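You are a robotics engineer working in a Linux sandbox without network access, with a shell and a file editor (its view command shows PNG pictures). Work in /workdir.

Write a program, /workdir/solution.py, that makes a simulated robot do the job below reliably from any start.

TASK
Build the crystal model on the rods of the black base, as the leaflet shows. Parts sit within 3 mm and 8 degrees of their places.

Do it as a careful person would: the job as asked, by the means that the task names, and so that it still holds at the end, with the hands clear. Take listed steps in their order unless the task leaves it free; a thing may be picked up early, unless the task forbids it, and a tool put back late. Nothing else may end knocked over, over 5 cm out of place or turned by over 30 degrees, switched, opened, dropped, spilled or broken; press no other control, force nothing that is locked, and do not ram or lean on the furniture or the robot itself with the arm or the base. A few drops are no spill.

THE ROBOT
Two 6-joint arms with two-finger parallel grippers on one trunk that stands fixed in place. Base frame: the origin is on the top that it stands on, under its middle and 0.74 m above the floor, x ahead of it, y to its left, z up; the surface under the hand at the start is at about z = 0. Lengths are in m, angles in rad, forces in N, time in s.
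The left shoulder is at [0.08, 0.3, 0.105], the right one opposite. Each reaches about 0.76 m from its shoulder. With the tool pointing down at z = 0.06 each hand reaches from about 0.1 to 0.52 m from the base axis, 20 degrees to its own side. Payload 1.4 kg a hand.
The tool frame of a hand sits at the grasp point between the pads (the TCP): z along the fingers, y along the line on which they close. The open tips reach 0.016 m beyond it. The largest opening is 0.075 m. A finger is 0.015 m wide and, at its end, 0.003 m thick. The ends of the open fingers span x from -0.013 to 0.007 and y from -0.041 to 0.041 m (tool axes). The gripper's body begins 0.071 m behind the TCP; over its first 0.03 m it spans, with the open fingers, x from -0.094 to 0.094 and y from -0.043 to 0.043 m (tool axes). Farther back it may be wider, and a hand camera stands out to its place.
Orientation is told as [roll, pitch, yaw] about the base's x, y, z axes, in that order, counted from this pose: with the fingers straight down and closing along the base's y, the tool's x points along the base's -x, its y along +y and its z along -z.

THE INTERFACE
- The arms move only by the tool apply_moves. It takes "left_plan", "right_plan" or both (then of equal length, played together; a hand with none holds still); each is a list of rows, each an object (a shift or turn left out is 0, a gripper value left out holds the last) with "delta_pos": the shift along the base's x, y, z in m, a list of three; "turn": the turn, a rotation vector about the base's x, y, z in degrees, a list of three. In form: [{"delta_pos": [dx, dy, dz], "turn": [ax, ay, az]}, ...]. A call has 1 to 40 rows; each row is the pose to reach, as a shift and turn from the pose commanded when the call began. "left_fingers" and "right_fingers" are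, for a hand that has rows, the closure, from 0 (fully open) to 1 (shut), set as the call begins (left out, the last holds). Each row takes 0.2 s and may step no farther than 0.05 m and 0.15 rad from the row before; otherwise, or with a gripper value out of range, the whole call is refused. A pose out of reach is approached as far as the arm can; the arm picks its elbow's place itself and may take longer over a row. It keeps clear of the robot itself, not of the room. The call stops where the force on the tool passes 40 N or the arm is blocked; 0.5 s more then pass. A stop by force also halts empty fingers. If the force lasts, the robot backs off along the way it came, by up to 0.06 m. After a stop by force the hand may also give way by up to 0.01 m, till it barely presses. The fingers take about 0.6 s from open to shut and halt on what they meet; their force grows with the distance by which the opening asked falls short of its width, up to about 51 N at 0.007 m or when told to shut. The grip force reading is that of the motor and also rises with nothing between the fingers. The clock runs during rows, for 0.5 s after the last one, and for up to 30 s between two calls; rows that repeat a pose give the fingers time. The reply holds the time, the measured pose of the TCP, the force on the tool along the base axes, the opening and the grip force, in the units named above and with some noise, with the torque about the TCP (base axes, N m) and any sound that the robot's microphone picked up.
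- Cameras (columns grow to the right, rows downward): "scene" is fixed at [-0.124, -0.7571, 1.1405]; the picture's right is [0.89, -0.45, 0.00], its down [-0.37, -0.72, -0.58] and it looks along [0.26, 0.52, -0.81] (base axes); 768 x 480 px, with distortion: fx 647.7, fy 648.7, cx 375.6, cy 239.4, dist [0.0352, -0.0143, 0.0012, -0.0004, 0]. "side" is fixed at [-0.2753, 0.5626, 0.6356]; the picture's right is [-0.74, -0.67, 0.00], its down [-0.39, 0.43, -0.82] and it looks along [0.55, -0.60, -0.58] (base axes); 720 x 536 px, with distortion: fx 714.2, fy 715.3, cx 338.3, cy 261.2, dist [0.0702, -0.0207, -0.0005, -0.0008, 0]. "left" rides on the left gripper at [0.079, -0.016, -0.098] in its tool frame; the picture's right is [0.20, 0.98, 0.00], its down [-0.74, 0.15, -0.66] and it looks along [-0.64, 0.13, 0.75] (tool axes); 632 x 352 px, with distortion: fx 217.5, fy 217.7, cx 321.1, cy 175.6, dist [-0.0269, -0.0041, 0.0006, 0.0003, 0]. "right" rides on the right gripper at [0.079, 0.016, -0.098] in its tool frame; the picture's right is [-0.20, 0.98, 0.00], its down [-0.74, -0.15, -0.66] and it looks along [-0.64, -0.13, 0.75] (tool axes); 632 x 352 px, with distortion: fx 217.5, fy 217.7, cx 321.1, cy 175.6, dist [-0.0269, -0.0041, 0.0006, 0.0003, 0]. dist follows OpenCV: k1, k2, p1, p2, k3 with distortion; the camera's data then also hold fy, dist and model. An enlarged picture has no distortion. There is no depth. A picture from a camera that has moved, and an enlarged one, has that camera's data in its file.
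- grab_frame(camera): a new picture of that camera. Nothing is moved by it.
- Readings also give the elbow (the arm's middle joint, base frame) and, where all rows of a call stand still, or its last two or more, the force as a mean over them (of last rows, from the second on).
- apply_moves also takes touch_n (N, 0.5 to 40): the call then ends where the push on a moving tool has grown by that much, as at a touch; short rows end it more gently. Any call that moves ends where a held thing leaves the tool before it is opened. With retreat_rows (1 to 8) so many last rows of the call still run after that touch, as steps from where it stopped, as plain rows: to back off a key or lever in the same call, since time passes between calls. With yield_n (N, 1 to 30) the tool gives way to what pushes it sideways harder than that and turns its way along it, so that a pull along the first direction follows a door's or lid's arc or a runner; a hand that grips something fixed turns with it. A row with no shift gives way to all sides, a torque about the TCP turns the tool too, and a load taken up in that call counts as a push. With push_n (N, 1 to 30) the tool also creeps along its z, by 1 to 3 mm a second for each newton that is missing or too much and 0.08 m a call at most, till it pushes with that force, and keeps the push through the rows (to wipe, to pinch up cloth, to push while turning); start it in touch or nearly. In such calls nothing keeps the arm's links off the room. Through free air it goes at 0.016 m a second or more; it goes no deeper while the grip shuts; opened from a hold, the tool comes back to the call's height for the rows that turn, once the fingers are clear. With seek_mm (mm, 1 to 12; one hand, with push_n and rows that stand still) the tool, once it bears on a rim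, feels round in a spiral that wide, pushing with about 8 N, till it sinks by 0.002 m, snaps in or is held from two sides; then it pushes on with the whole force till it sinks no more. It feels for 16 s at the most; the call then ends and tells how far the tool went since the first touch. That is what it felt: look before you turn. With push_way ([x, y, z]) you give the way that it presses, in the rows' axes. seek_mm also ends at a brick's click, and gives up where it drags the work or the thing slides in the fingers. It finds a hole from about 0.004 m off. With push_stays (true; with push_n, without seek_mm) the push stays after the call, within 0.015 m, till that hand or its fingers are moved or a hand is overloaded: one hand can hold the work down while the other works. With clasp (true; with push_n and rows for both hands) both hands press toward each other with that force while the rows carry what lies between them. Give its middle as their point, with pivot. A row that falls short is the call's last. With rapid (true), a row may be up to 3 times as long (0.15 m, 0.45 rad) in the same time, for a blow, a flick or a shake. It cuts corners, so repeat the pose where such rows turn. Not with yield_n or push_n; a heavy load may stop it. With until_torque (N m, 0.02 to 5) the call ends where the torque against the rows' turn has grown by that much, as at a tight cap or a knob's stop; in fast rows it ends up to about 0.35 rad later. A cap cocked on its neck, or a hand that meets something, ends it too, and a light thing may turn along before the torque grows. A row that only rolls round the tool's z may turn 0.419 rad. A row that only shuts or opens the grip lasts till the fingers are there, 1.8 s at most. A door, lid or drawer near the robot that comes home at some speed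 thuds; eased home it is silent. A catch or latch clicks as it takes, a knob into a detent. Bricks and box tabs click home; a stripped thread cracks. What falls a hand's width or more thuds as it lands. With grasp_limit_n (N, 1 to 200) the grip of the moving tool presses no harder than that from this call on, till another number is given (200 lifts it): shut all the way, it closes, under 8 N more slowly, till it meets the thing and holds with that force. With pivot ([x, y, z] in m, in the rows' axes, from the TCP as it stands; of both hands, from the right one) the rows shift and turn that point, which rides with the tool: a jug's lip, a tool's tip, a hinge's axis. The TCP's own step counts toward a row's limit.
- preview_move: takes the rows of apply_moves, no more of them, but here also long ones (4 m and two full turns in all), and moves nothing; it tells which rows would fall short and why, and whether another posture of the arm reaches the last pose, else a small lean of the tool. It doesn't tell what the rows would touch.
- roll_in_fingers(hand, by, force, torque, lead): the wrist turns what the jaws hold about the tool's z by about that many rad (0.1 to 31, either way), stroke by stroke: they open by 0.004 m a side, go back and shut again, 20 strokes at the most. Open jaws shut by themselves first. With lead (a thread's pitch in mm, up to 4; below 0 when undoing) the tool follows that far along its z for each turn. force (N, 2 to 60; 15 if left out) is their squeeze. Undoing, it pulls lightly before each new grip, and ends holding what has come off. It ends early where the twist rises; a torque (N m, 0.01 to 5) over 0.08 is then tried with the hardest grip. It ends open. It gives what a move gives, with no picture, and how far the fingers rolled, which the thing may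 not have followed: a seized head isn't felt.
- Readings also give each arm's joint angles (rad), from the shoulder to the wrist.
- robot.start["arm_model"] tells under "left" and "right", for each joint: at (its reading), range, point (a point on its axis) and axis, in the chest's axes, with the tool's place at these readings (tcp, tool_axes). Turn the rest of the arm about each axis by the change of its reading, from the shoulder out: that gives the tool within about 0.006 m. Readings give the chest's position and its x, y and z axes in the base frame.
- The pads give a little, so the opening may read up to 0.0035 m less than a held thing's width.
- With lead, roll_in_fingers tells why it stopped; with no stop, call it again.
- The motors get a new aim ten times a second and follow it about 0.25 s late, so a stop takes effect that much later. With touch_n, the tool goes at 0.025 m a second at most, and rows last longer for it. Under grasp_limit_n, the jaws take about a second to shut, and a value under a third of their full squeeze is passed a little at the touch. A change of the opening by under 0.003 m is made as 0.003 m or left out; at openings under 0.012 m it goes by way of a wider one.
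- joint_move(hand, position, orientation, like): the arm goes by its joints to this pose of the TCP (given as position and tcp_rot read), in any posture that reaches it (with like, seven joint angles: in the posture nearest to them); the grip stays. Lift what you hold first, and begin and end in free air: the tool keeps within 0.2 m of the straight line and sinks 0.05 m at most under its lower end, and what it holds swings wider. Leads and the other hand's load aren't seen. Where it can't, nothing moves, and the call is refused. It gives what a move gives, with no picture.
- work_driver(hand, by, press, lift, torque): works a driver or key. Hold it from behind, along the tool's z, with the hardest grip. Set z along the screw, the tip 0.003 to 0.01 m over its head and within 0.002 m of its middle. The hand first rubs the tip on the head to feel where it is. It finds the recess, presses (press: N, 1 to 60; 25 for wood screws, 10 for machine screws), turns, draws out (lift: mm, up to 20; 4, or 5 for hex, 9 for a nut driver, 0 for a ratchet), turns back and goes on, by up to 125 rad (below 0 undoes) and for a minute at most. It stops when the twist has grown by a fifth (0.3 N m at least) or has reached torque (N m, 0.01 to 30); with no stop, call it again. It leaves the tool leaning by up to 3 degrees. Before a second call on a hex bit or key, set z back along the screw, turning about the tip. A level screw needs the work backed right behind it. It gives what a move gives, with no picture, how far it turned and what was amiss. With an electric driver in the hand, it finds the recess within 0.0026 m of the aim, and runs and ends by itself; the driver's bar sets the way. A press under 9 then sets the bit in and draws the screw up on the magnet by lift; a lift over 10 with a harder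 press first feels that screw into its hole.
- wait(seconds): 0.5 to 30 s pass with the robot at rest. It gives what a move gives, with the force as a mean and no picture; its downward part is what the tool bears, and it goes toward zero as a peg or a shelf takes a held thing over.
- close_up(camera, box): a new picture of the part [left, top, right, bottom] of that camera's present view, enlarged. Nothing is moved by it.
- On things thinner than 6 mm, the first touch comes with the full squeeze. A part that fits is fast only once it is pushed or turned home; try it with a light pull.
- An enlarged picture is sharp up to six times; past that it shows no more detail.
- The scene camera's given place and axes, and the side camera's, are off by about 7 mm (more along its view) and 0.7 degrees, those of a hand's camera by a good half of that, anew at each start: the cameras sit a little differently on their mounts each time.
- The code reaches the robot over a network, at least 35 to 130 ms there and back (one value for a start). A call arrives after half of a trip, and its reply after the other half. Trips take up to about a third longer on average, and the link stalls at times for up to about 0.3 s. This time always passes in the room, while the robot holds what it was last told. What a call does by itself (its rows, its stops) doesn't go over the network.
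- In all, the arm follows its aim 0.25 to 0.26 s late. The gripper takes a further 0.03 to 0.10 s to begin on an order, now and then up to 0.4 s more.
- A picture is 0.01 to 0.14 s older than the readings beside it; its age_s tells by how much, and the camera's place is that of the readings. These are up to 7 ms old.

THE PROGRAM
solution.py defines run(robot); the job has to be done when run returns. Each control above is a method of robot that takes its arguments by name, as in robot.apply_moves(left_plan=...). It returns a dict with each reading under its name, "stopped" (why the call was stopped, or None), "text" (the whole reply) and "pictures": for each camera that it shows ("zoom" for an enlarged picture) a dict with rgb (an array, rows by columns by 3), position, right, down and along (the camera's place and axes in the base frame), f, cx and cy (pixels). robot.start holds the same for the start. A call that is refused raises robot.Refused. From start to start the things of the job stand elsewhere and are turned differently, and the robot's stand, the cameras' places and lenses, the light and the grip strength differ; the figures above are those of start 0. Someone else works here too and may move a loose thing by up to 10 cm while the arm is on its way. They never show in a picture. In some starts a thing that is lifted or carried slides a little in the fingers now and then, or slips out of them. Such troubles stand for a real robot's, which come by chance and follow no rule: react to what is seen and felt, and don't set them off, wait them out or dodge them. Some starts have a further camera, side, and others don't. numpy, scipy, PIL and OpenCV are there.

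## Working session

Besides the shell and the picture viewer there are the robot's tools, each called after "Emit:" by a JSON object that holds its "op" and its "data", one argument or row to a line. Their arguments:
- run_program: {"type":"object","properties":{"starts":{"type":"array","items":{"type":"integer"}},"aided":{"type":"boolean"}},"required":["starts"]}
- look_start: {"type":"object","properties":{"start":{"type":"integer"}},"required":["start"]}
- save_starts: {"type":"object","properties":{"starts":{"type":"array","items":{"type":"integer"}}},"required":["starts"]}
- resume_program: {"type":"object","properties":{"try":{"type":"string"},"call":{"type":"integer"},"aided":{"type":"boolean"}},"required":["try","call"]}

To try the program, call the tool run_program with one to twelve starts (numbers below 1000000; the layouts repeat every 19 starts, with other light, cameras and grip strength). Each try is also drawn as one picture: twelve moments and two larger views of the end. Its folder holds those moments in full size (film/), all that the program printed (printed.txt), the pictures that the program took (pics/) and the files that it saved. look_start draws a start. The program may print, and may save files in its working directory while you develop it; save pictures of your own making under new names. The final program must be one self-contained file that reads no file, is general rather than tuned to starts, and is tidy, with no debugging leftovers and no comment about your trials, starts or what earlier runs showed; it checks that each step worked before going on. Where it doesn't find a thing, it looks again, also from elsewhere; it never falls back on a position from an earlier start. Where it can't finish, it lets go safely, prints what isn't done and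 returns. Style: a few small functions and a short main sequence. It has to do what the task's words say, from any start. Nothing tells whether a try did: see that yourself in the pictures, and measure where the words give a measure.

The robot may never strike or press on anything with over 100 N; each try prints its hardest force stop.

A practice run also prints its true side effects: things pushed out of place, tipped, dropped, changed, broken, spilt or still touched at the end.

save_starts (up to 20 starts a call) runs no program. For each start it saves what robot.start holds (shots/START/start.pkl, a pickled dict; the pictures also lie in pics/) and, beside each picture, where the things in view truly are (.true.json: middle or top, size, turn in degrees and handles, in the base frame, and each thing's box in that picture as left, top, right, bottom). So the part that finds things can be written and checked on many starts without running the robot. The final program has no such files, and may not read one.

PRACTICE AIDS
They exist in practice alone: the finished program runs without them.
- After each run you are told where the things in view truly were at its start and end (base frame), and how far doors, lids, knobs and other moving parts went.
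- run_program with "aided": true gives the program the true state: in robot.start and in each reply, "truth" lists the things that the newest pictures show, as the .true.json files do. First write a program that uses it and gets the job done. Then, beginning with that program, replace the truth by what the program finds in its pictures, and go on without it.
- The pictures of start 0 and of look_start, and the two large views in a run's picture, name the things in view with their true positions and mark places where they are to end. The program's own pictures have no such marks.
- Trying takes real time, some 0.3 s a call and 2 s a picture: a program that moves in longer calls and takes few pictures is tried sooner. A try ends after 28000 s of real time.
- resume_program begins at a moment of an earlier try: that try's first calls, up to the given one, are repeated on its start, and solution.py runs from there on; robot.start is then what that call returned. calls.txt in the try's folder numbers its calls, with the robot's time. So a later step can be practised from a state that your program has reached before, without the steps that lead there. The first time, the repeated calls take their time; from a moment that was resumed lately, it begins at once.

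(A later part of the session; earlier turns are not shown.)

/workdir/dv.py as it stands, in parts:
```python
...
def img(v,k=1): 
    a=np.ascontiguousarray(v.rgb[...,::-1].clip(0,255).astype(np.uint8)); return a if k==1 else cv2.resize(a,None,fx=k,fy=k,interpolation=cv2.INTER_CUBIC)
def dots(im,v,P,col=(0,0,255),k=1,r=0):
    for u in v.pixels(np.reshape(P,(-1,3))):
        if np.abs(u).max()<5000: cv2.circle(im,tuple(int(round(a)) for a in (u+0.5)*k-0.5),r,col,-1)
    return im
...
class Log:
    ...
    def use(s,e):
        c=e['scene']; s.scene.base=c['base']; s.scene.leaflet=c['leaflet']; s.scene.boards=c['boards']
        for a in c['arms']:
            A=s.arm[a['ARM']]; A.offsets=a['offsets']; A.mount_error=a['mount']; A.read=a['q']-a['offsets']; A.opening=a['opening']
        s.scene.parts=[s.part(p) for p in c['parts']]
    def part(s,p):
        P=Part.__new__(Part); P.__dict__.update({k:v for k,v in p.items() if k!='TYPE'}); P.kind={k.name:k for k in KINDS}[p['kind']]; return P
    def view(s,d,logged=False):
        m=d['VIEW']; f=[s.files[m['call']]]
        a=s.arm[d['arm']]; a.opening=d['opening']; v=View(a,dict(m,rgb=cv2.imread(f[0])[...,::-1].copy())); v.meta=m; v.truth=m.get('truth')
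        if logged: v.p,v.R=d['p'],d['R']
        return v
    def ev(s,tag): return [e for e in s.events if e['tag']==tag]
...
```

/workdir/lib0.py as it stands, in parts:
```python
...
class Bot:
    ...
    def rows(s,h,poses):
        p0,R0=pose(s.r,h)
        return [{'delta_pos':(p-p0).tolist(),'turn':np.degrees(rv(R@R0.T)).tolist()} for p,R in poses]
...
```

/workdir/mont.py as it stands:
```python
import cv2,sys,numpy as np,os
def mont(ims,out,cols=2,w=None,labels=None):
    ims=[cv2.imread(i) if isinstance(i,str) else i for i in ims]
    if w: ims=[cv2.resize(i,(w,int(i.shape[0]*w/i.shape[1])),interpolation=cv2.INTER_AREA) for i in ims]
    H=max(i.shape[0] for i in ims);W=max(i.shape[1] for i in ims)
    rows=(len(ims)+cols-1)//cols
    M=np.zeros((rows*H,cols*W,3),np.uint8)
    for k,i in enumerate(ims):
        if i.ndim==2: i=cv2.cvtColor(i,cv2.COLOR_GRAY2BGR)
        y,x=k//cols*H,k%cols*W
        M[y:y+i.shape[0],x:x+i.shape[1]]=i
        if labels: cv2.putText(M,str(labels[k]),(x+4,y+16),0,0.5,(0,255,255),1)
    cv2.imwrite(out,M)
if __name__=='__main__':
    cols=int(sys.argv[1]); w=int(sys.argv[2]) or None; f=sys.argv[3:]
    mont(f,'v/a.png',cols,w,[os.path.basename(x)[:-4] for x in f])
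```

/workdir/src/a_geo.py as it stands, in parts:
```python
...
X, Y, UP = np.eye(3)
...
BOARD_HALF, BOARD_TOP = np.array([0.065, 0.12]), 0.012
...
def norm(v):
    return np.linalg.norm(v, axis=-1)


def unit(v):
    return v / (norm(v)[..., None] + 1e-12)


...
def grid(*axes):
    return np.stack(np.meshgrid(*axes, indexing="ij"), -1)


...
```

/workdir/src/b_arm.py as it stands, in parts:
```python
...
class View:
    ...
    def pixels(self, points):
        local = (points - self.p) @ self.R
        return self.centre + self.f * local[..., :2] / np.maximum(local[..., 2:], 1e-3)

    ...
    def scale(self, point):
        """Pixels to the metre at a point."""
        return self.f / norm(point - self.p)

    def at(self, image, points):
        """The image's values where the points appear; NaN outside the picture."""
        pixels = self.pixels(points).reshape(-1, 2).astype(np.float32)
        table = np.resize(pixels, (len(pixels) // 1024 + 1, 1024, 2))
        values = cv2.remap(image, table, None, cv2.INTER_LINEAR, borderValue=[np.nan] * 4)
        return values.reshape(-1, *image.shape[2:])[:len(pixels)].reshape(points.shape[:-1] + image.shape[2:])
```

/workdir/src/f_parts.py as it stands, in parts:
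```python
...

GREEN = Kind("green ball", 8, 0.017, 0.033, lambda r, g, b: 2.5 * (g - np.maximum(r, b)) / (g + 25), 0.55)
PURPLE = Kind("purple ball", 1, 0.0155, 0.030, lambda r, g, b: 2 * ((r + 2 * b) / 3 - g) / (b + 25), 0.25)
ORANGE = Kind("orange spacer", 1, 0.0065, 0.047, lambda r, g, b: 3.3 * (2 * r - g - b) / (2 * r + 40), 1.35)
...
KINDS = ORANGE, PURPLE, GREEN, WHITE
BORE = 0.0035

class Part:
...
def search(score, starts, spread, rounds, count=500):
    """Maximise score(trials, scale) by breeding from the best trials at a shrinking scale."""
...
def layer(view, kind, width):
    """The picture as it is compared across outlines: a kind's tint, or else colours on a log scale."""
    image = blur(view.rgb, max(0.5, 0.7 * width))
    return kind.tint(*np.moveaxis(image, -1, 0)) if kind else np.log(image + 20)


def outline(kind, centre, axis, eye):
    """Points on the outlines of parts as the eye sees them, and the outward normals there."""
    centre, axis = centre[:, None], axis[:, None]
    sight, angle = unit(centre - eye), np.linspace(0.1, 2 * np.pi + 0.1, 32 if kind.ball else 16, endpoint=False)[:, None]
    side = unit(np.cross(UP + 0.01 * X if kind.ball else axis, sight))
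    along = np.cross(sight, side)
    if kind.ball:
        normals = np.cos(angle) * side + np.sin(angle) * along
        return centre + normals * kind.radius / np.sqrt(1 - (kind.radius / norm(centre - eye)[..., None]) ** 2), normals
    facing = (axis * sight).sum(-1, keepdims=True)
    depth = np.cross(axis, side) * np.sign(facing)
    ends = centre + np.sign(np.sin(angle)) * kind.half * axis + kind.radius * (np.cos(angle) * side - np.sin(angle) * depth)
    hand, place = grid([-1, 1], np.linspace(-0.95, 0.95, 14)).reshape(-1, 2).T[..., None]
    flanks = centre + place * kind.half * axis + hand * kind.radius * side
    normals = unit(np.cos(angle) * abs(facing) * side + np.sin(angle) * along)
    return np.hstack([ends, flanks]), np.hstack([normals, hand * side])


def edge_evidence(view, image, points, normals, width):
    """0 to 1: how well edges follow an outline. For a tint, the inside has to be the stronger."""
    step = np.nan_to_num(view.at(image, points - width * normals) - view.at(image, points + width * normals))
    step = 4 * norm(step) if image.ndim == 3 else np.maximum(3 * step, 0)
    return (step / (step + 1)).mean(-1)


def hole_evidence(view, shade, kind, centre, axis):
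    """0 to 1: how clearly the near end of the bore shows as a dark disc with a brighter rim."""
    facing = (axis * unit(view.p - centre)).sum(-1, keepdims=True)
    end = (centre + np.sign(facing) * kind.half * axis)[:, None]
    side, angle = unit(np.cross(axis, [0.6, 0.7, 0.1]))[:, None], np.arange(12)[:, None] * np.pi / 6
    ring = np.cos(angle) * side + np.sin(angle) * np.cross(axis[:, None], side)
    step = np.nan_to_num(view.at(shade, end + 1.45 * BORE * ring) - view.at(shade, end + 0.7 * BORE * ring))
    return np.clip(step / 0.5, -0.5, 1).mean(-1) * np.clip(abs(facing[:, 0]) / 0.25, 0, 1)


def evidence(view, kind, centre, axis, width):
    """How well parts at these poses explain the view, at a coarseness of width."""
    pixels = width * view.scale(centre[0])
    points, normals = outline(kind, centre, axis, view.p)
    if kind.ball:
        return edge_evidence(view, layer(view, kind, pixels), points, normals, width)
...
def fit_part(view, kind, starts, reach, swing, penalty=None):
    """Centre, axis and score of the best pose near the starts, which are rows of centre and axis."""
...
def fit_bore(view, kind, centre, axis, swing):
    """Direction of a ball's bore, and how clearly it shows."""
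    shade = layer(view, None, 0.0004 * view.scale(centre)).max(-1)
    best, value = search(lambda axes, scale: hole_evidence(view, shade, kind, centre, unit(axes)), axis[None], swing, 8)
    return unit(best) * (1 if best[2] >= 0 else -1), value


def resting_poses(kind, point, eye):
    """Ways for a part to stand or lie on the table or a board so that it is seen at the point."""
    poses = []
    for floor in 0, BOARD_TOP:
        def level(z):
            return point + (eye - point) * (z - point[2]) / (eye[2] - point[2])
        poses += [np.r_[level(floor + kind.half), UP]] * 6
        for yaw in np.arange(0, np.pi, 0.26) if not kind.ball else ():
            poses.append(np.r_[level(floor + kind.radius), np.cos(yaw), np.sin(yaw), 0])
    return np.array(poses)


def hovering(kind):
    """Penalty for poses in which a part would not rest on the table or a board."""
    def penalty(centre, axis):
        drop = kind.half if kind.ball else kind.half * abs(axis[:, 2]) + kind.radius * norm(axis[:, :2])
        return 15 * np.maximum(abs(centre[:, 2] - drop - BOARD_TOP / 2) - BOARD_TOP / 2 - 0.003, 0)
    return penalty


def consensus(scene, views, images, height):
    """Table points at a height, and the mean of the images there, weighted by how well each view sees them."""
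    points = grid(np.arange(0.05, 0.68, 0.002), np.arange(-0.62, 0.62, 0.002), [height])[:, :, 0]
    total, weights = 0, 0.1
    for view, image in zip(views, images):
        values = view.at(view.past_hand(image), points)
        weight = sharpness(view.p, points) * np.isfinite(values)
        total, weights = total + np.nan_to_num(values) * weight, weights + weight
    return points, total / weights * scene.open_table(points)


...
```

```bash
cd /workdir && cat > t5.py <<'E'
from dv import *
import sys
for n in (23,26,27,29):
    L=Log(f'009_start{n}'); print(n, open(L.dir+'/out.txt').read()[-330:])
    prev={}
    last=None
    for c in L.calls:
        r=c[3]
        if not r.get('pictures') or not r.get('truth'): continue
        for t in r['truth']:
            cen=np.array(t['centre']); old=[o for o in L.truth0 if o['name']==t['name']]
            d=min(norm(np.array(o['centre'])-cen) for o in old)
            key=(t['name'],tuple(t['centre']))
            if d>0.0005 and key not in prev and t['name']!='peg board': prev[key]=1; print('   call',c[0],key,round(d*1000), 'hands',np.round(last['left_position'],3),np.round(last['right_position'],3))
        last=r if 'left_position' in r else last
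        for cc in L.calls[:c[0]][::-1]:
            if 'left_position' in cc[3]: last=cc[3]; break
    print('  lowest', [(c[0],round(min(c[3]['left_position'][2],c[3]['right_position'][2]),3)) for c in L.calls if c[1]=='apply_moves' and min(c[3]['left_position'][2],c[3]['right_position'][2])<0.085])
E
python3 t5.py
```

```text
23  0.     0.     0.     0.0075] (array([-0.1, -0.4,  0.1, -1.5,  1.9,  0.3]), array([-1.9,  1.7, -2. ,  0.4, -9.3,  0.4])) (array([-0.2,  1.1, -0.8, -0.4, -0.2, -1. ]), array([ 0.9,  0.2,  1.6,  2.7, -1. ,  0.6]))
[52 116s cpu18 real185] leaflet [0.4947 0.1561 0.    ]
[93 184s cpu21 real279] survey 20
[133 240s cpu32 real369] end

   call 96 ('green ball', (0.283, 0.555, 0.017)) 55 hands [0.279 0.479 0.231] [ 0.366 -0.407  0.18 ]
  lowest [(95, 0.077), (111, 0.081)]
26     0.     0.     0.1003] (array([ 2.8,  0.5,  0.8,  2.7, -2.1,  0.5]), array([-2.6,  1.1, -0.5,  3.8,  0.3,  1.7])) (array([ 0.7, -0.1,  0.6, -0.7, -1.2, -0.7]), array([ 0.1, -1.8,  3.5, -8.1, -4.3,  1.1]))
[64 124s cpu25 real206] leaflet [ 0.3882 -0.0166  0.03  ]
[103 193s cpu26 real303] survey 19
[143 254s cpu38 real393] end

   call 7 ('model base', (0.235, 0.02, 0.067)) 57 hands [0.22  0.163 0.211] [ 0.28  -0.483  0.235]
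   call 10 ('model base', (0.233, 0.021, 0.067)) 59 hands [ 0.174 -0.036  0.156] [ 0.28  -0.483  0.234]Traceback (most recent call last):
  File "/workdir/t5.py", line 12, in <module>
    d=min(norm(np.array(o['centre'])-cen) for o in old)
ValueError: min() iterable argument is empty
```

```bash
cd /workdir && sed -i "s/for o in old)/for o in old) if old else 0/" t5.py && python3 t5.py | tail -22; python3 - <<'E'
from dv import *
L=Log('009_start26')
for c in L.calls[:11]: print(c[0],c[1],[k for k in c[2]], c[3].get('time_s'), c[3].get('left_position'), c[3].get('right_position'), c[3].get('left_ft_force'))
E
```

```text
   call 10 ('model base', (0.233, 0.021, 0.067)) 59 hands [ 0.174 -0.036  0.156] [ 0.28  -0.483  0.234]
   call 127 ('green ball', (0.171, -0.173, 0.017)) 7 hands [0.295 0.486 0.245] [ 0.143 -0.135  0.064]
  lowest [(107, 0.08), (109, 0.085), (113, 0.077), (124, 0.064), (128, 0.081)]
27     0.      0.     -0.0461] (array([ 0.3,  0.1,  0.5,  0.4, -1.6, -3.4]), array([-0.6, -2.2, -3.4,  1.1,  0.1, -1.8])) (array([-0.1,  0.4, -0.2,  1.7, -0.3,  1. ]), array([-3.8,  2. , -3.1,  2.8, -4. , -2.4]))
[49 98s cpu18 real166] leaflet [ 0.5286 -0.0127  0.03  ]
[90 168s cpu19 real257] survey 20
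[130 225s cpu30 real354] end

   call 113 ('green ball', (0.476, 0.227, 0.029)) 5 hands [0.445 0.165 0.096] [ 0.286 -0.488  0.237]
   call 113 ('white spacer', (0.444, 0.118, 0.04)) 5 hands [0.445 0.165 0.096] [ 0.286 -0.488  0.237]
   call 113 ('green ball', (0.342, 0.042, 0.018)) 59 hands [0.445 0.165 0.096] [ 0.286 -0.488  0.237]
   call 113 ('white spacer', (0.449, 0.178, 0.04)) 4 hands [0.445 0.165 0.096] [ 0.286 -0.488  0.237]
   call 116 ('green ball', (0.341, 0.045, 0.017)) 57 hands [0.364 0.104 0.095] [ 0.286 -0.489  0.237]
  lowest [(96, 0.081), (117, 0.082)]
29       0.      0.     -0.0705] (array([ 1.6,  0.2,  0.4,  1.8,  1.4, -2.4]), array([ 0.2,  0.8,  3.9, 10.8, -1.8,  2.5])) (array([ 2.6,  0.7, -1.1, -1.7, -2.2,  1.1]), array([ 0.7, -0. ,  2.1, -0.8,  2.4,  2.8]))
[49 104s cpu17 real164] leaflet [0.5106 0.0834 0.09  ]
[88 160s cpu19 real239] survey 19
[128 211s cpu29 real327] end

   call 110 ('white spacer', (0.436, 0.239, 0.04)) 1 hands [0.407 0.255 0.086] [ 0.266 -0.483  0.23 ]
   call 110 ('white spacer', (0.434, 0.299, 0.04)) 1 hands [0.407 0.255 0.086] [ 0.266 -0.483  0.23 ]
  lowest []
1 apply_moves ['left_plan'] 3.0 [0.2806, 0.4842, 0.2342] [0.3963, -0.296, 0.122] [2.1, 0.7, 1.4]
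2 apply_moves ['right_plan'] 6.0 [0.2806, 0.4841, 0.2342] [0.28, -0.4829, 0.235] [1.5, 0.6, 0.9]
3 apply_moves ['left_plan'] 9.2 [0.2204, 0.1627, 0.2111] [0.28, -0.4828, 0.2349] [1.5, -1.0, 2.0]
4 close_up ['camera', 'box'] None None None None
5 apply_moves ['left_plan'] 15.3 [0.2749, 0.4836, 0.2324] [0.2798, -0.4828, 0.2347] [-2.8, -2.4, -4.4]
6 apply_moves ['left_plan'] 20.0 [0.1737, -0.0365, 0.1565] [0.2797, -0.4828, 0.2345] [-0.4, -0.7, 1.0]
7 grab_frame ['camera'] None None None None
8 close_up ['camera', 'box'] None None None None
9 apply_moves ['left_plan'] 26.3 [0.2391, 0.065, 0.1617] [0.2796, -0.4828, 0.2345] [-0.7, 0.3, 0.2]
10 grab_frame ['camera'] None None None None
11 close_up ['camera', 'box'] None None None None
```

```bash
cd /workdir && cat > t6.py <<'E'
from dv import *
import sys
ims=[];lab=[]
for n in map(int,sys.argv[1:]):
    L=Log(f'009_start{n}'); L.use(L.ev('survey')[0]); S=L.scene
    tb=[t for t in L.ev('look')[-1]['view']['VIEW']['truth'] or [] if t['name']=='model base'] or [t for t in L.truth0 if t['name']=='model base']
    off=np.r_[S.base[:2]-tb[0]['centre'][:2],0]
    for e in L.ev('look'):
        v=L.view(e['view'],True); k={k.name:k for k in KINDS}[e['kind']]
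        t0=time.time()
        c,a,sc=fit_part(v,k,resting_poses(k,e['point'],v.p),0.015,0.0 if k.ball else 0.15,hovering(k)); cl=0
        if k.ball: a,cl=fit_bore(v,k,c,unit(v.p-c),1.0)
        T=[t for t in v.truth if t['name']==k.name]
        t=min(T,key=lambda t:norm(t['centre']+off-c)) if T else None
        d=(c-t['centre']-off)*1000 if t else np.full(3,999)
        print(n,k.name[:6],f"{e['score']:.2f} fit {sc:.2f} hole {cl:.2f}",d.round(1),'z',round(c[2]*1000,1),'tilt',np.degrees(np.arccos(a[2])).round(0),t and t['tilt'],'elev',np.degrees(np.arcsin(unit(v.p-c)[2])).round(),f'{time.time()-t0:.1f}s')
        im=img(v); dots(im,v,outline(k,c[None],a[None],v.p)[0],r=2); dots(im,v,c+np.array([[1],[-1]])*a*k.half,(255,0,0),r=3)
        ims.append(im[:,120:-120]); lab.append(f'{n} {k.name[:6]} {sc:.2f} {cl:.2f}')
mont(ims,'v/a.png',7,260,lab)
E
python3 t6.py 20 33
```

```text
20 white  0.20 fit 0.27 hole 0.00 [-311.   298.3   -0.8] z 39.2 tilt 20.0 0 elev 52.0 0.3s
20 green  0.92 fit 0.70 hole 1.00 [-4.5  2.2  3.6] z 32.6 tilt 6.0 0 elev 51.0 0.1s
20 green  0.90 fit 0.63 hole 0.98 [-5.3  3.6  4.7] z 21.7 tilt 62.0 112 elev 53.0 0.1s
20 orange 0.92 fit 0.44 hole 0.00 [-2.1 12.1 11.6] z 17.6 tilt 89.0 90 elev 54.0 0.3s
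20 orange 0.63 fit 0.50 hole 0.00 [-6.1 14.2 14.1] z 20.1 tilt 56.0 90 elev 52.0 0.3s
20 white  0.77 fit 0.62 hole 0.00 [-0.5  0.2 -1.5] z 38.5 tilt 3.0 0 elev 52.0 0.3s
20 green  0.88 fit 0.64 hole 1.00 [-3.5  2.5  4.4] z 21.4 tilt 5.0 0 elev 53.0 0.1s
20 white  0.69 fit 0.53 hole 0.00 [ 0.6  0.6 -0.5] z 39.5 tilt 0.0 0 elev 53.0 0.3s
20 white  0.20 fit 0.35 hole 0.00 [-58.7 -14.1   3.6] z 43.6 tilt 6.0 0 elev 47.0 0.3s
20 green  0.25 fit 0.42 hole 1.00 [-3.1  2.9  5.1] z 22.1 tilt 3.0 0 elev 54.0 0.1s
20 green  0.92 fit 0.62 hole 1.00 [-0.6  1.7  5.3] z 22.3 tilt 4.0 0 elev 52.0 0.1s
20 green  0.93 fit 0.66 hole 1.00 [-3.  -3.7  7.9] z 24.9 tilt 4.0 0 elev 54.0 0.1s
20 white  0.70 fit 0.71 hole 0.00 [-2.2 -3.2 -0.6] z 39.4 tilt 1.0 0 elev 51.0 0.3s
20 purple 0.93 fit 0.71 hole 1.00 [-5.  -0.2  6.4] z 33.4 tilt 7.0 2 elev 52.0 0.1s
20 green  0.92 fit 0.63 hole 1.00 [-2.8 -6.2  3.9] z 20.9 tilt 3.0 0 elev 55.0 0.1s
20 purple 0.19 fit 0.70 hole 1.00 [-4.1 -4.5  5.9] z 32.9 tilt 7.0 2 elev 53.0 0.1s
20 white  0.30 fit 0.67 hole 0.00 [-0.9 -2.9 -3.3] z 36.7 tilt 3.0 0 elev 54.0 0.2s
20 green  0.92 fit 0.64 hole 1.00 [-7.5 -6.6  3.9] z 20.9 tilt 6.0 0 elev 55.0 0.1s
20 green  0.90 fit 0.64 hole 0.20 [-5.  -2.1  4.1] z 21.1 tilt 62.0 111 elev 54.0 0.1s
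33 green  0.87 fit 0.65 hole 1.00 [ 3.7 -0.2  7.3] z 24.3 tilt 5.0 0 elev 53.0 0.1s
33 green  0.45 fit 0.57 hole 1.00 [1.9 0.5 6.1] z 23.1 tilt 5.0 0 elev 49.0 0.1s
33 orange 0.83 fit 0.63 hole 0.00 [ 8.5 -2.8 -1.1] z 21.9 tilt 4.0 0 elev 50.0 0.3s
33 white  0.34 fit 0.49 hole 0.00 [ 64.1  98.3 -14.4] z 25.6 tilt 7.0 0 elev 52.0 0.3s
33 green  0.92 fit 0.60 hole 1.00 [ 4.1 -0.6  5.5] z 22.5 tilt 4.0 0 elev 53.0 0.1s
33 white  0.40 fit 0.68 hole 0.00 [2.2 1.1 0.5] z 40.5 tilt 2.0 0 elev 53.0 0.3s
33 green  0.86 fit 0.66 hole 1.00 [-1.   0.6  5.5] z 22.5 tilt 4.0 0 elev 54.0 0.1s
33 white  0.75 fit 0.67 hole 0.00 [ 1.2 -1.4  3.3] z 43.3 tilt 0.0 0 elev 49.0 0.3s
33 green  0.81 fit 0.59 hole 1.00 [-2.5 -1.3  5.5] z 22.5 tilt 6.0 0 elev 56.0 0.1s
33 green  0.89 fit 0.61 hole 1.00 [-5.5 -1.6  7.1] z 24.1 tilt 5.0 0 elev 55.0 0.1s
33 purple 0.12 fit 0.65 hole 1.00 [-9.7 -3.9 11.2] z 26.2 tilt 5.0 0 elev 49.0 0.1s
33 purple 0.90 fit 0.67 hole 1.00 [-5.3 -3.5 10. ] z 25.0 tilt 6.0 0 elev 52.0 0.1s
33 green  0.90 fit 0.64 hole 1.00 [-7.7 -0.3 10.1] z 27.1 tilt 5.0 0 elev 52.0 0.1s
33 white  0.19 fit 0.42 hole 0.00 [-34.1  89.4 -13.2] z 26.8 tilt 13.0 0 elev 51.0 0.3s
33 white  0.61 fit 0.65 hole 0.00 [-9.2 -8.2 -3.3] z 36.7 tilt 3.0 0 elev 53.0 0.3s
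33 white  0.70 fit 0.67 hole 0.00 [-11.9  -4.4  -1.8] z 38.2 tilt 3.0 0 elev 54.0 0.3s
33 green  0.92 fit 0.67 hole 1.00 [-14.3  -1.8   2.5] z 31.5 tilt 6.0 0 elev 54.0 0.1s
33 orange 0.36 fit 0.57 hole 0.00 [-125.3 -659.3   -0.7] z 22.3 tilt 24.0 0 elev 57.0 0.3s
33 green  0.90 fit 0.63 hole 1.00 [-17.1  -0.7   4.3] z 21.3 tilt 5.0 0 elev 52.0 0.1s
```

View /workdir/v/a.png

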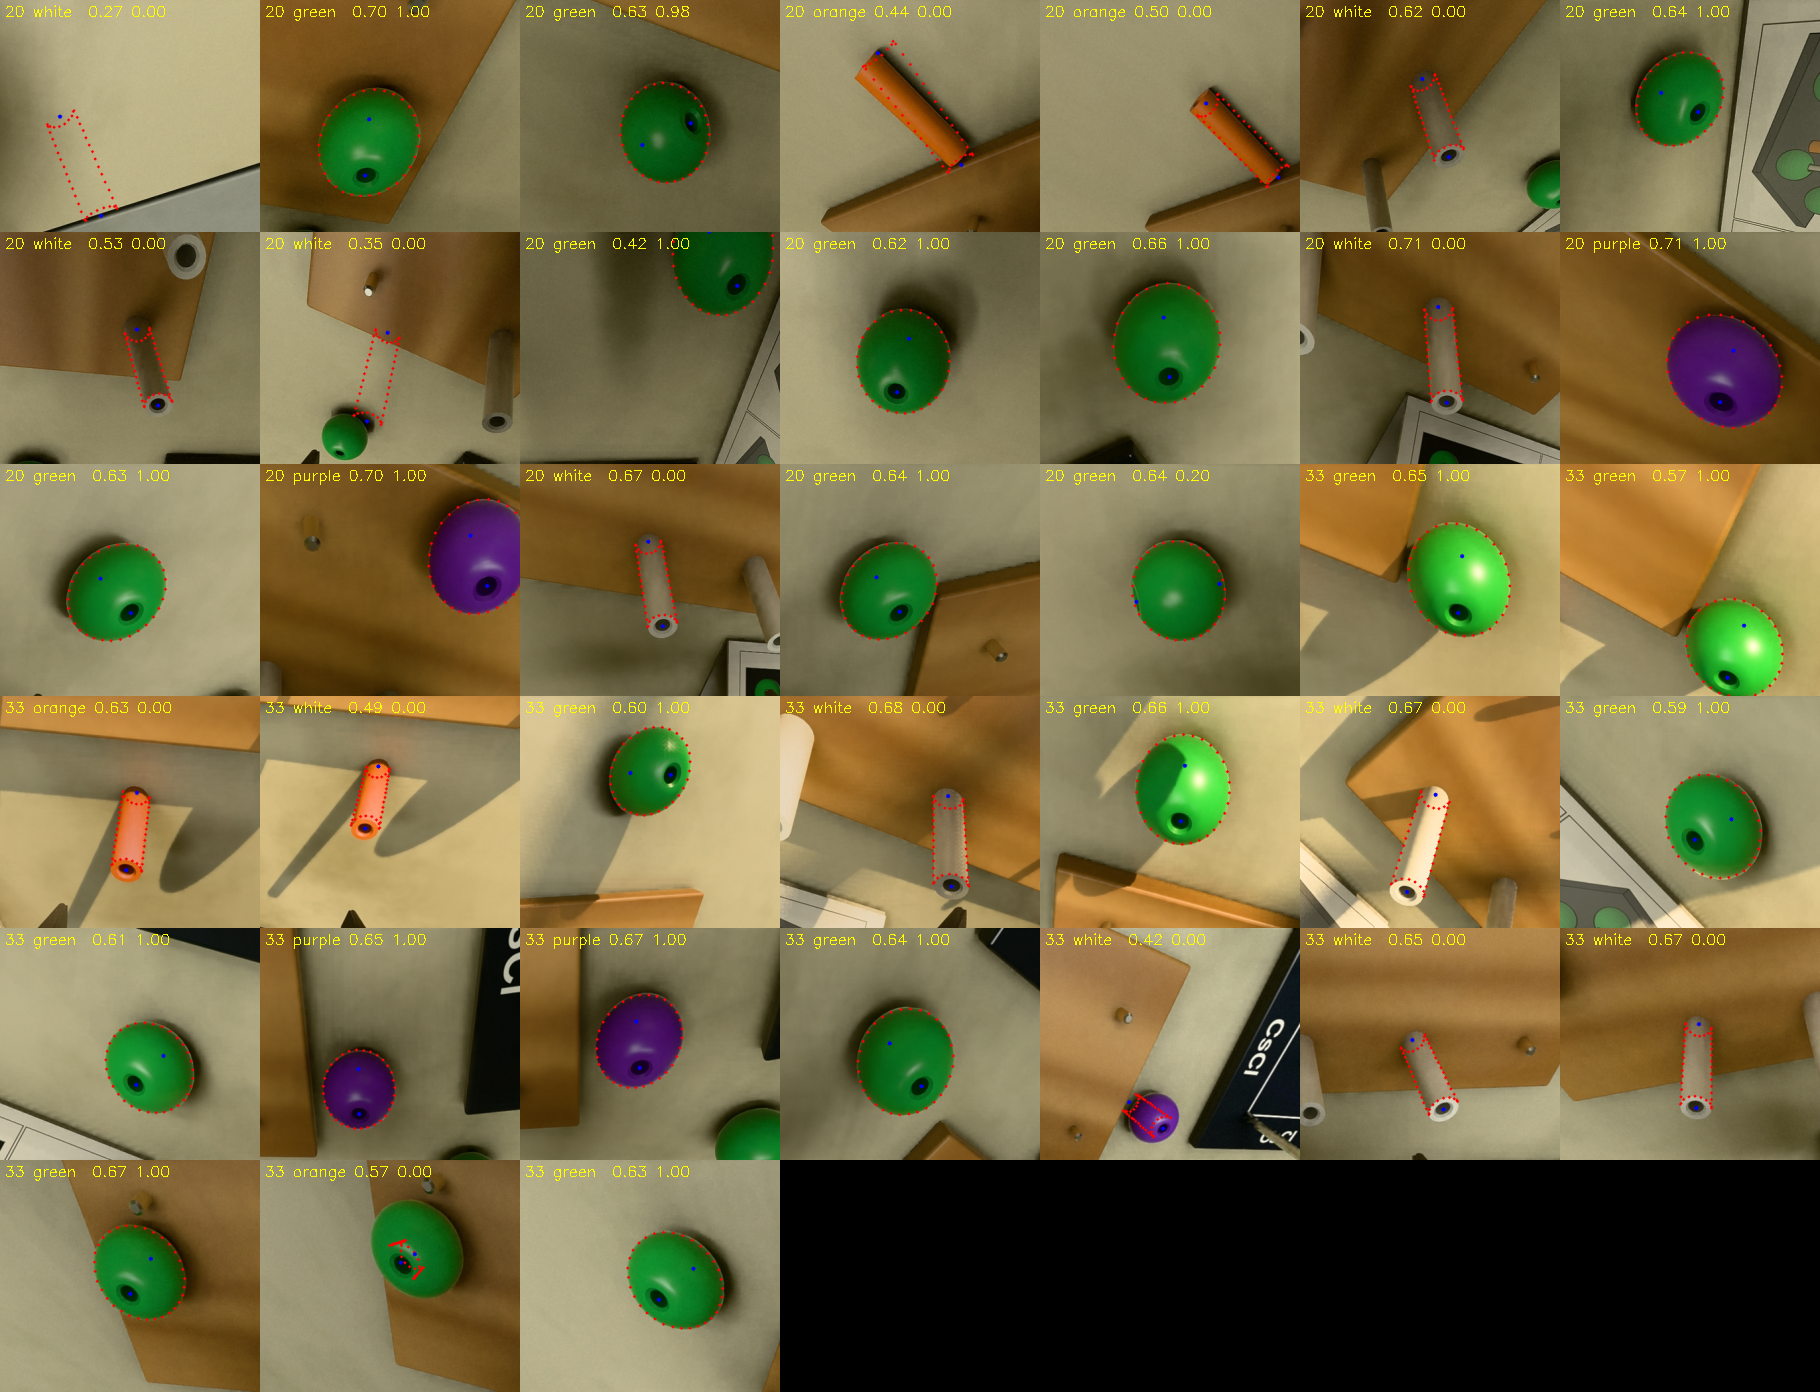

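```bash
cd /workdir && sed -i 's/depth = np.cross(axis, side) \* np.sign(facing)/depth = np.cross(side, axis) * np.sign(facing)/' src/f_parts.py && cat > t7.py <<'E'
from dv import *
ims=[]
for n,idx in ((20,(1,2,12,13,18,4)),(33,(0,2,7,11,15,6))):
    L=Log(f'009_start{n}'); E=L.ev('look')
    for i in idx:
        e=E[i]; v=L.view(e['view'],True); k={k.name:k for k in KINDS}[e['kind']]
        c,a,sc=fit_part(v,k,resting_poses(k,e['point'],v.p),0.015,0.0 if k.ball else 0.15,hovering(k))
        u=v.pixels(c+(0.015*UP if not k.ball and a[2]>0.5 else 0)); im=cv2.getRectSubPix(img(v),(200,200),tuple(map(float,u))); im=(255*(im/255.)**0.7).astype(np.uint8)
        ims.append(cv2.resize(im,None,fx=2,fy=2,interpolation=cv2.INTER_CUBIC))
mont(ims,'v/a.png',4)
E
python3 t7.py
```

```text
(no output)
```

View /workdir/v/a.png

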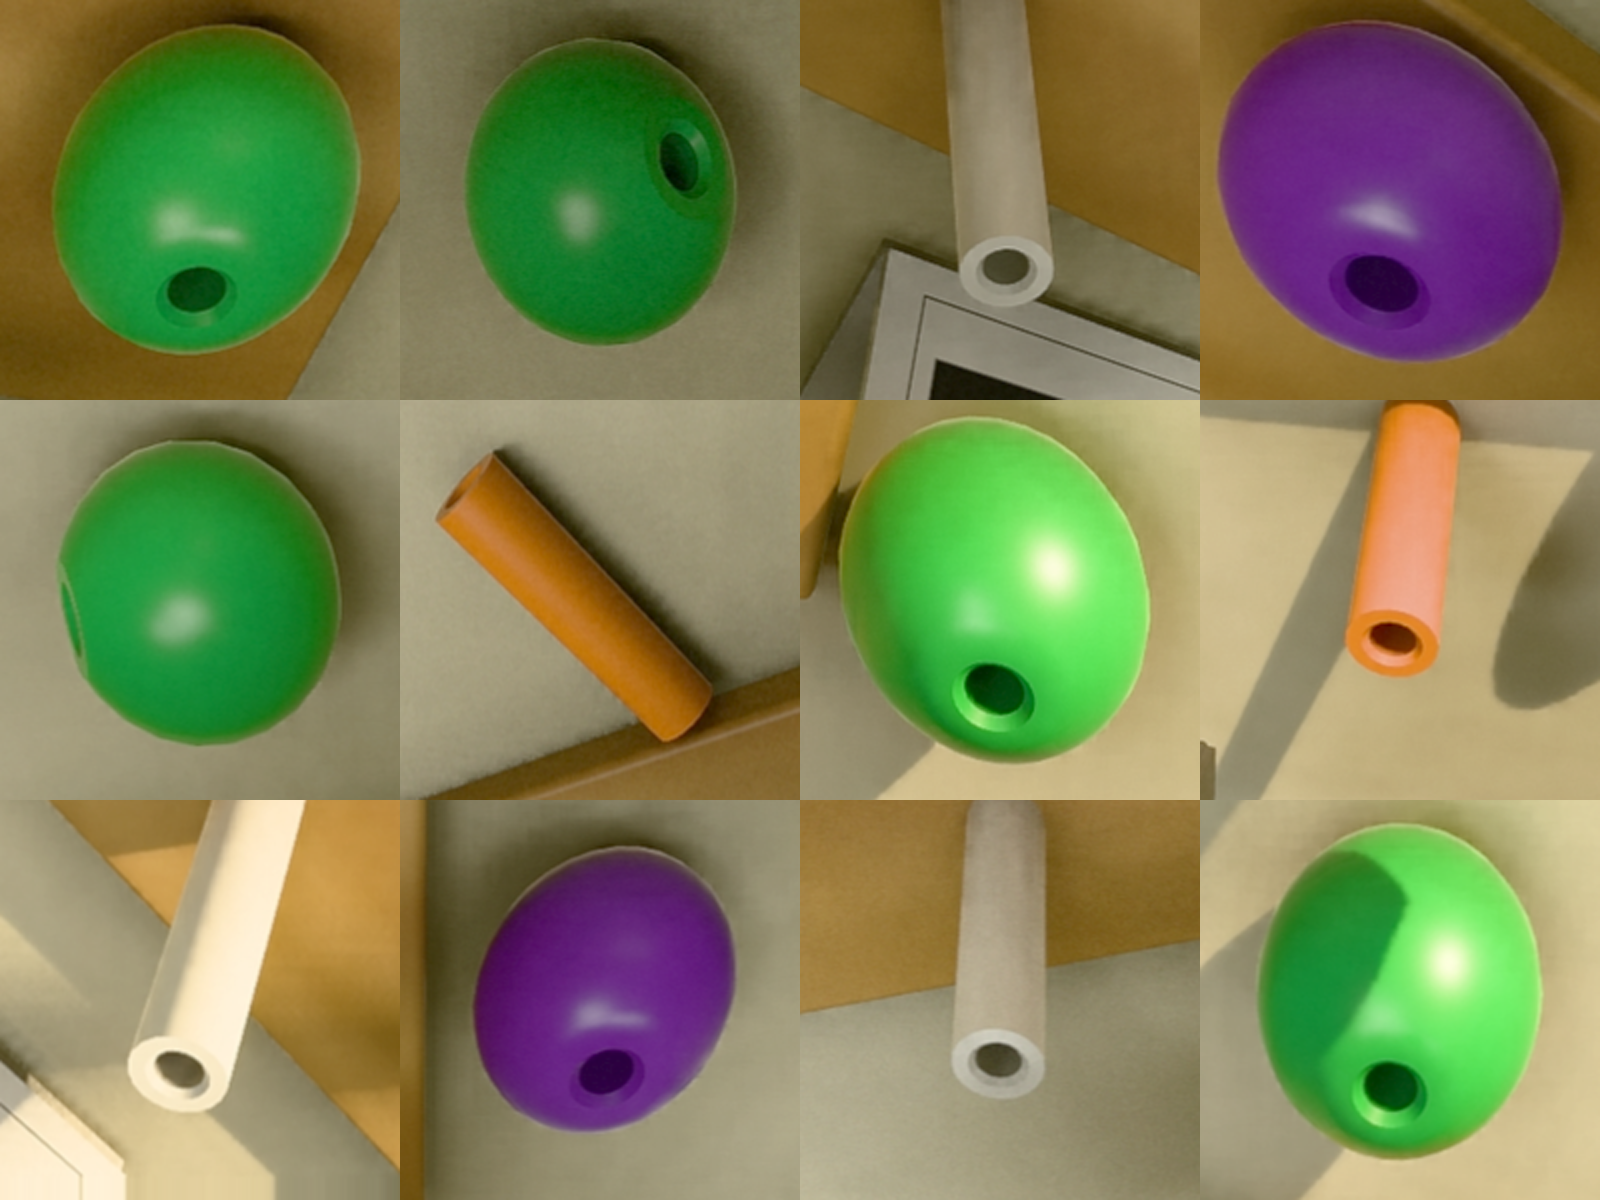

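```bash
cd /workdir && python3 - <<'E'
s=open('src/f_parts.py').read()
s=s.replace('8, 0.017, 0.033','8, 0.018, 0.033').replace('1, 0.0155, 0.030','1, 0.0165, 0.030')
s=s.replace("BORE = 0.0035","BORE, COUNTERSINK = 0.0033, 0.0014")
a=s.index('def outline'); b=s.index('def resting_poses')
s=s[:a]+'''def outline(kind, centre, axis, eye):
    """Points on the outlines of parts as the eye sees them, and the outward normals there."""
    centre, axis = centre[:, None], axis[:, None]
    sight, angle = unit(centre - eye), np.linspace(0.1, 2 * np.pi + 0.1, 48 if kind.ball else 16, endpoint=False)[:, None]
    side = unit(np.cross(axis + 1e-4, sight))
    along = np.cross(sight, side)
    if kind.ball:
        normals, near = np.cos(angle) * side + np.sin(angle) * along, kind.radius / norm(centre - eye)[..., None]
        rim = kind.radius * (normals * np.sqrt(1 - near ** 2) - sight * near)
        height = (rim * axis).sum(-1, keepdims=True)
        return centre + rim - axis * (height - np.clip(height, -kind.half, kind.half)), normals
    facing = (axis * sight).sum(-1, keepdims=True)
    depth = np.cross(axis, side) * np.sign(facing)
    ends = centre + np.sign(np.sin(angle)) * kind.half * axis + kind.radius * (np.cos(angle) * side + np.sin(angle) * depth)
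    hand, place = grid([-1, 1], np.linspace(-0.95, 0.95, 14)).reshape(-1, 2).T[..., None]
    flanks = centre + place * kind.half * axis + hand * kind.radius * side
    normals = unit(np.cos(angle) * abs(facing) * side + np.sin(angle) * along)
    return np.hstack([ends, flanks]), np.hstack([normals, hand * side])


def contrast(view, image, inner, outer):
    """0 to 1 for pairs of points: how much the colours differ, or how much higher one value is inside."""
    step = np.nan_to_num(view.at(image, inner) - view.at(image, outer))
    step = 4 * norm(step) if image.ndim == 3 else np.maximum(3 * step, 0)
    return step / (step + 1)


def hole_evidence(view, colours, kind, centre, axis, width):
    """0 to 1: how clearly the near end of the bore shows as a dark disc."""
    facing = (axis * unit(view.p - centre)).sum(-1, keepdims=True)
    end = (centre + np.sign(facing) * (kind.half - COUNTERSINK) * axis)[:, None]
    side, angle = unit(np.cross(axis, [0.6, 0.7, 0.1]))[:, None], np.arange(16)[:, None] * np.pi / 8
    ring, width = np.cos(angle) * side + np.sin(angle) * np.cross(axis[:, None], side), np.clip(width, 0.0005, 0.0015)
    dark = contrast(view, -colours.max(-1), end + (BORE - width) * ring, end + (BORE + width) * ring)
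    return dark.mean(-1) * np.clip(abs(facing[:, 0]) / 0.25, 0, 1)


def evidence(view, kind, centre, axis, width):
    """How well parts at these poses explain the view, at a coarseness of width."""
    pixels = width * view.scale(centre[0])
    points, normals = outline(kind, centre, axis, view.p)
    colours, outer = layer(view, None, pixels), points + width * normals
    edges = contrast(view, colours, points - width * normals, outer).mean(-1)
    tints = contrast(view, layer(view, kind, pixels), points - (width + 0.001 * kind.ball) * normals, outer).mean(-1)
    if kind.ball:
        return 0.5 * edges + 0.5 * tints
    return 0.45 * edges + 0.35 * tints + 0.2 * hole_evidence(view, colours, kind, centre, axis, width)


def fit_part(view, kind, starts, reach, swing, penalty):
    """The part that fits best near the starts, which are rows of centre and axis, and its score."""
    def score(poses, scale):
        width = np.clip(0.5 * reach * scale, max(0.0003, 0.8 / view.scale(poses[0, :3])), 0.003)
        centre, axis = poses[:, :3], unit(poses[:, 3:])
        return evidence(view, kind, centre, axis, width) - penalty(centre, axis)

    pose, value = search(score, starts, np.repeat([reach, swing], 3) * 0.6, 12)
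    return Part(kind, pose[:3], unit(pose[3:]) * (1 if pose[5] >= 0 else -1)), value


def fit_bore(view, part, swing):
    """Direction of a ball's bore, and how clearly it shows."""
    colours = layer(view, None, 0.0004 * view.scale(part.centre))
    best, value = search(lambda axes, scale: hole_evidence(view, colours, part.kind, part.centre, unit(axes), 0.003 * scale),
                         part.axis[None], swing, 10)
    return unit(best) * (1 if best[2] >= 0 else -1), value


'''+s[b:]
a=s.index('def hovering'); b=s.index('def consensus')
s=s[:a]+'''def unrest(kind):
    """Penalty for poses in which a part would not rest on the table or a board."""
    def penalty(centre, axis):
        upright, level = abs(axis[:, 2]), norm(axis[:, :2])
        drop = kind.half if kind.ball else kind.half * upright + kind.radius * level
        return 15 * np.maximum(abs(centre[:, 2] - drop - BOARD_TOP / 2) - BOARD_TOP / 2 - 0.002, 0) + 0.4 * upright * level
    return penalty


'''+s[b:]
open('src/f_parts.py','w').write(s)
E
cat > t6.py <<'E'
from dv import *
import sys
ims=[];lab=[];rows=[]
show=sys.argv[1]
for n in map(int,sys.argv[2:]):
    L=Log(f'009_start{n}'); L.use(L.ev('survey')[0]); S=L.scene
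    tb=[t for e in L.ev('look') for t in e['view']['VIEW']['truth'] or [] if t['name']=='model base'] or [t for t in L.truth0 if t['name']=='model base']
    off=np.r_[S.base[:2]-tb[0]['centre'][:2],0]
    for e in L.ev('look'):
        v=L.view(e['view'],True); k={k.name:k for k in KINDS}[e['kind']]
        P,sc=fit_part(v,k,resting_poses(k,e['point'],v.p),0.015,0.0 if k.ball else 0.15,unrest(k)); cl=0
        if k.ball: P.axis,cl=fit_bore(v,P,1.0)
        c,a=P.centre,P.axis
        T=[t for t in v.truth or [] if t['name']==k.name]
        t=min(T,key=lambda t:norm(t['centre']+off-c)) if T else None
        d=(c-t['centre']-off)*1000 if t else np.full(3,999); ok=norm(d)<28
        s=unit((v.p-c)*[1,1,0]); tl=np.degrees(np.arccos(a[2])); tt=t and min(t['tilt'],180-t['tilt'])
        rows.append((k.name,ok,sc,cl,d[2],tl,tt,np.degrees(a@s),np.degrees(a@np.cross(UP,s)),n))
        if show=='bad' and (not ok or abs(tl-tt)>4 or abs(d[2])>5 or sc<0.45) or show=='all':
            im=img(v); dots(im,v,outline(k,c[None],a[None],v.p)[0],r=2); dots(im,v,c+np.array([[1],[-1]])*a*k.half,(255,0,0),r=3)
            ims.append(im[:,120:-120]); lab.append(f'{n} {k.name[:3]} {sc:.2f} {cl:.2f} z{d[2]:.0f} t{tl:.0f}/{tt}')
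for k in KINDS:
    R=[r for r in rows if r[0]==k.name]; G=np.array([r[2:9] for r in R if r[1]],float); U=G[G[:,4]<3]
    print(k.name,len(G),'score',np.sort(G[:,0])[:6].round(2),'false',np.sort([r[2] for r in R if not r[1]])[::-1][:6].round(2),'hole',np.sort(G[:,1])[:6].round(2))
    print('   dz',np.median(G[:,2]).round(1),G[:,2].std().round(1),'tilt toward',np.median(U[:,5]).round(1),U[:,5].std().round(1),'aside',np.median(U[:,6]).round(1),U[:,6].std().round(1),'tilted',[(round(g[3]),int(g[4]),round(g[1],2)) for g in G if g[4]>3])
if ims: mont(ims[:42],'v/a.png',7,260,lab)
E
time python3 t6.py bad 19 20 21 23 26 27 29 31 33 36
```

```text
orange spacer 16 score [0.54 0.56 0.63 0.64 0.67 0.68] false [0.32 0.3  0.29 0.27] hole [0. 0. 0. 0. 0. 0.]
   dz -1.4 0.6 tilt toward 0.2 0.4 aside 0.4 0.5 tilted [(90, 90, np.float64(0.0)), (90, 90, np.float64(0.0))]
purple ball 20 score [0.66 0.67 0.68 0.68 0.69 0.69] false [] hole [0.05 0.06 0.07 0.2  0.27 0.38]
   dz -2.0 1.7 tilt toward -1.7 1.2 aside -0.2 0.7 tilted [(44, 54, np.float64(0.06)), (8, 54, np.float64(0.07)), (84, 83, np.float64(0.65)), (85, 83, np.float64(0.58)), (14, 83, np.float64(0.05)), (88, 83, np.float64(0.38)), (82, 83, np.float64(0.2)), (80, 83, np.float64(0.27))]
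green ball 89 score [0.47 0.49 0.6  0.64 0.66 0.68] false [0.12] hole [0.05 0.06 0.07 0.09 0.36 0.4 ]
   dz -2.4 1.4 tilt toward -1.8 0.8 aside 0.2 0.6 tilted [(81, 83, np.float64(0.09)), (68, 68, np.float64(0.6)), (11, 69, np.float64(0.05)), (71, 69, np.float64(0.57)), (32, 69, np.float64(0.06)), (26, 69, np.float64(0.07)), (83, 83, np.float64(0.51)), (27, 28, np.float64(0.71)), (27, 28, np.float64(0.71)), (77, 83, np.float64(0.36)), (89, 83, np.float64(0.46)), (90, 83, np.float64(0.4))]
white spacer 42 score [0.47 0.47 0.51 0.56 0.58 0.62] false [0.41 0.38 0.31 0.31 0.28 0.28] hole [0. 0. 0. 0. 0. 0.]
   dz -0.4 2.1 tilt toward 0.0 1.8 aside 0.1 0.4 tilted []
real	1m5.728s
user	1m2.769s
sys	0m2.116s
```

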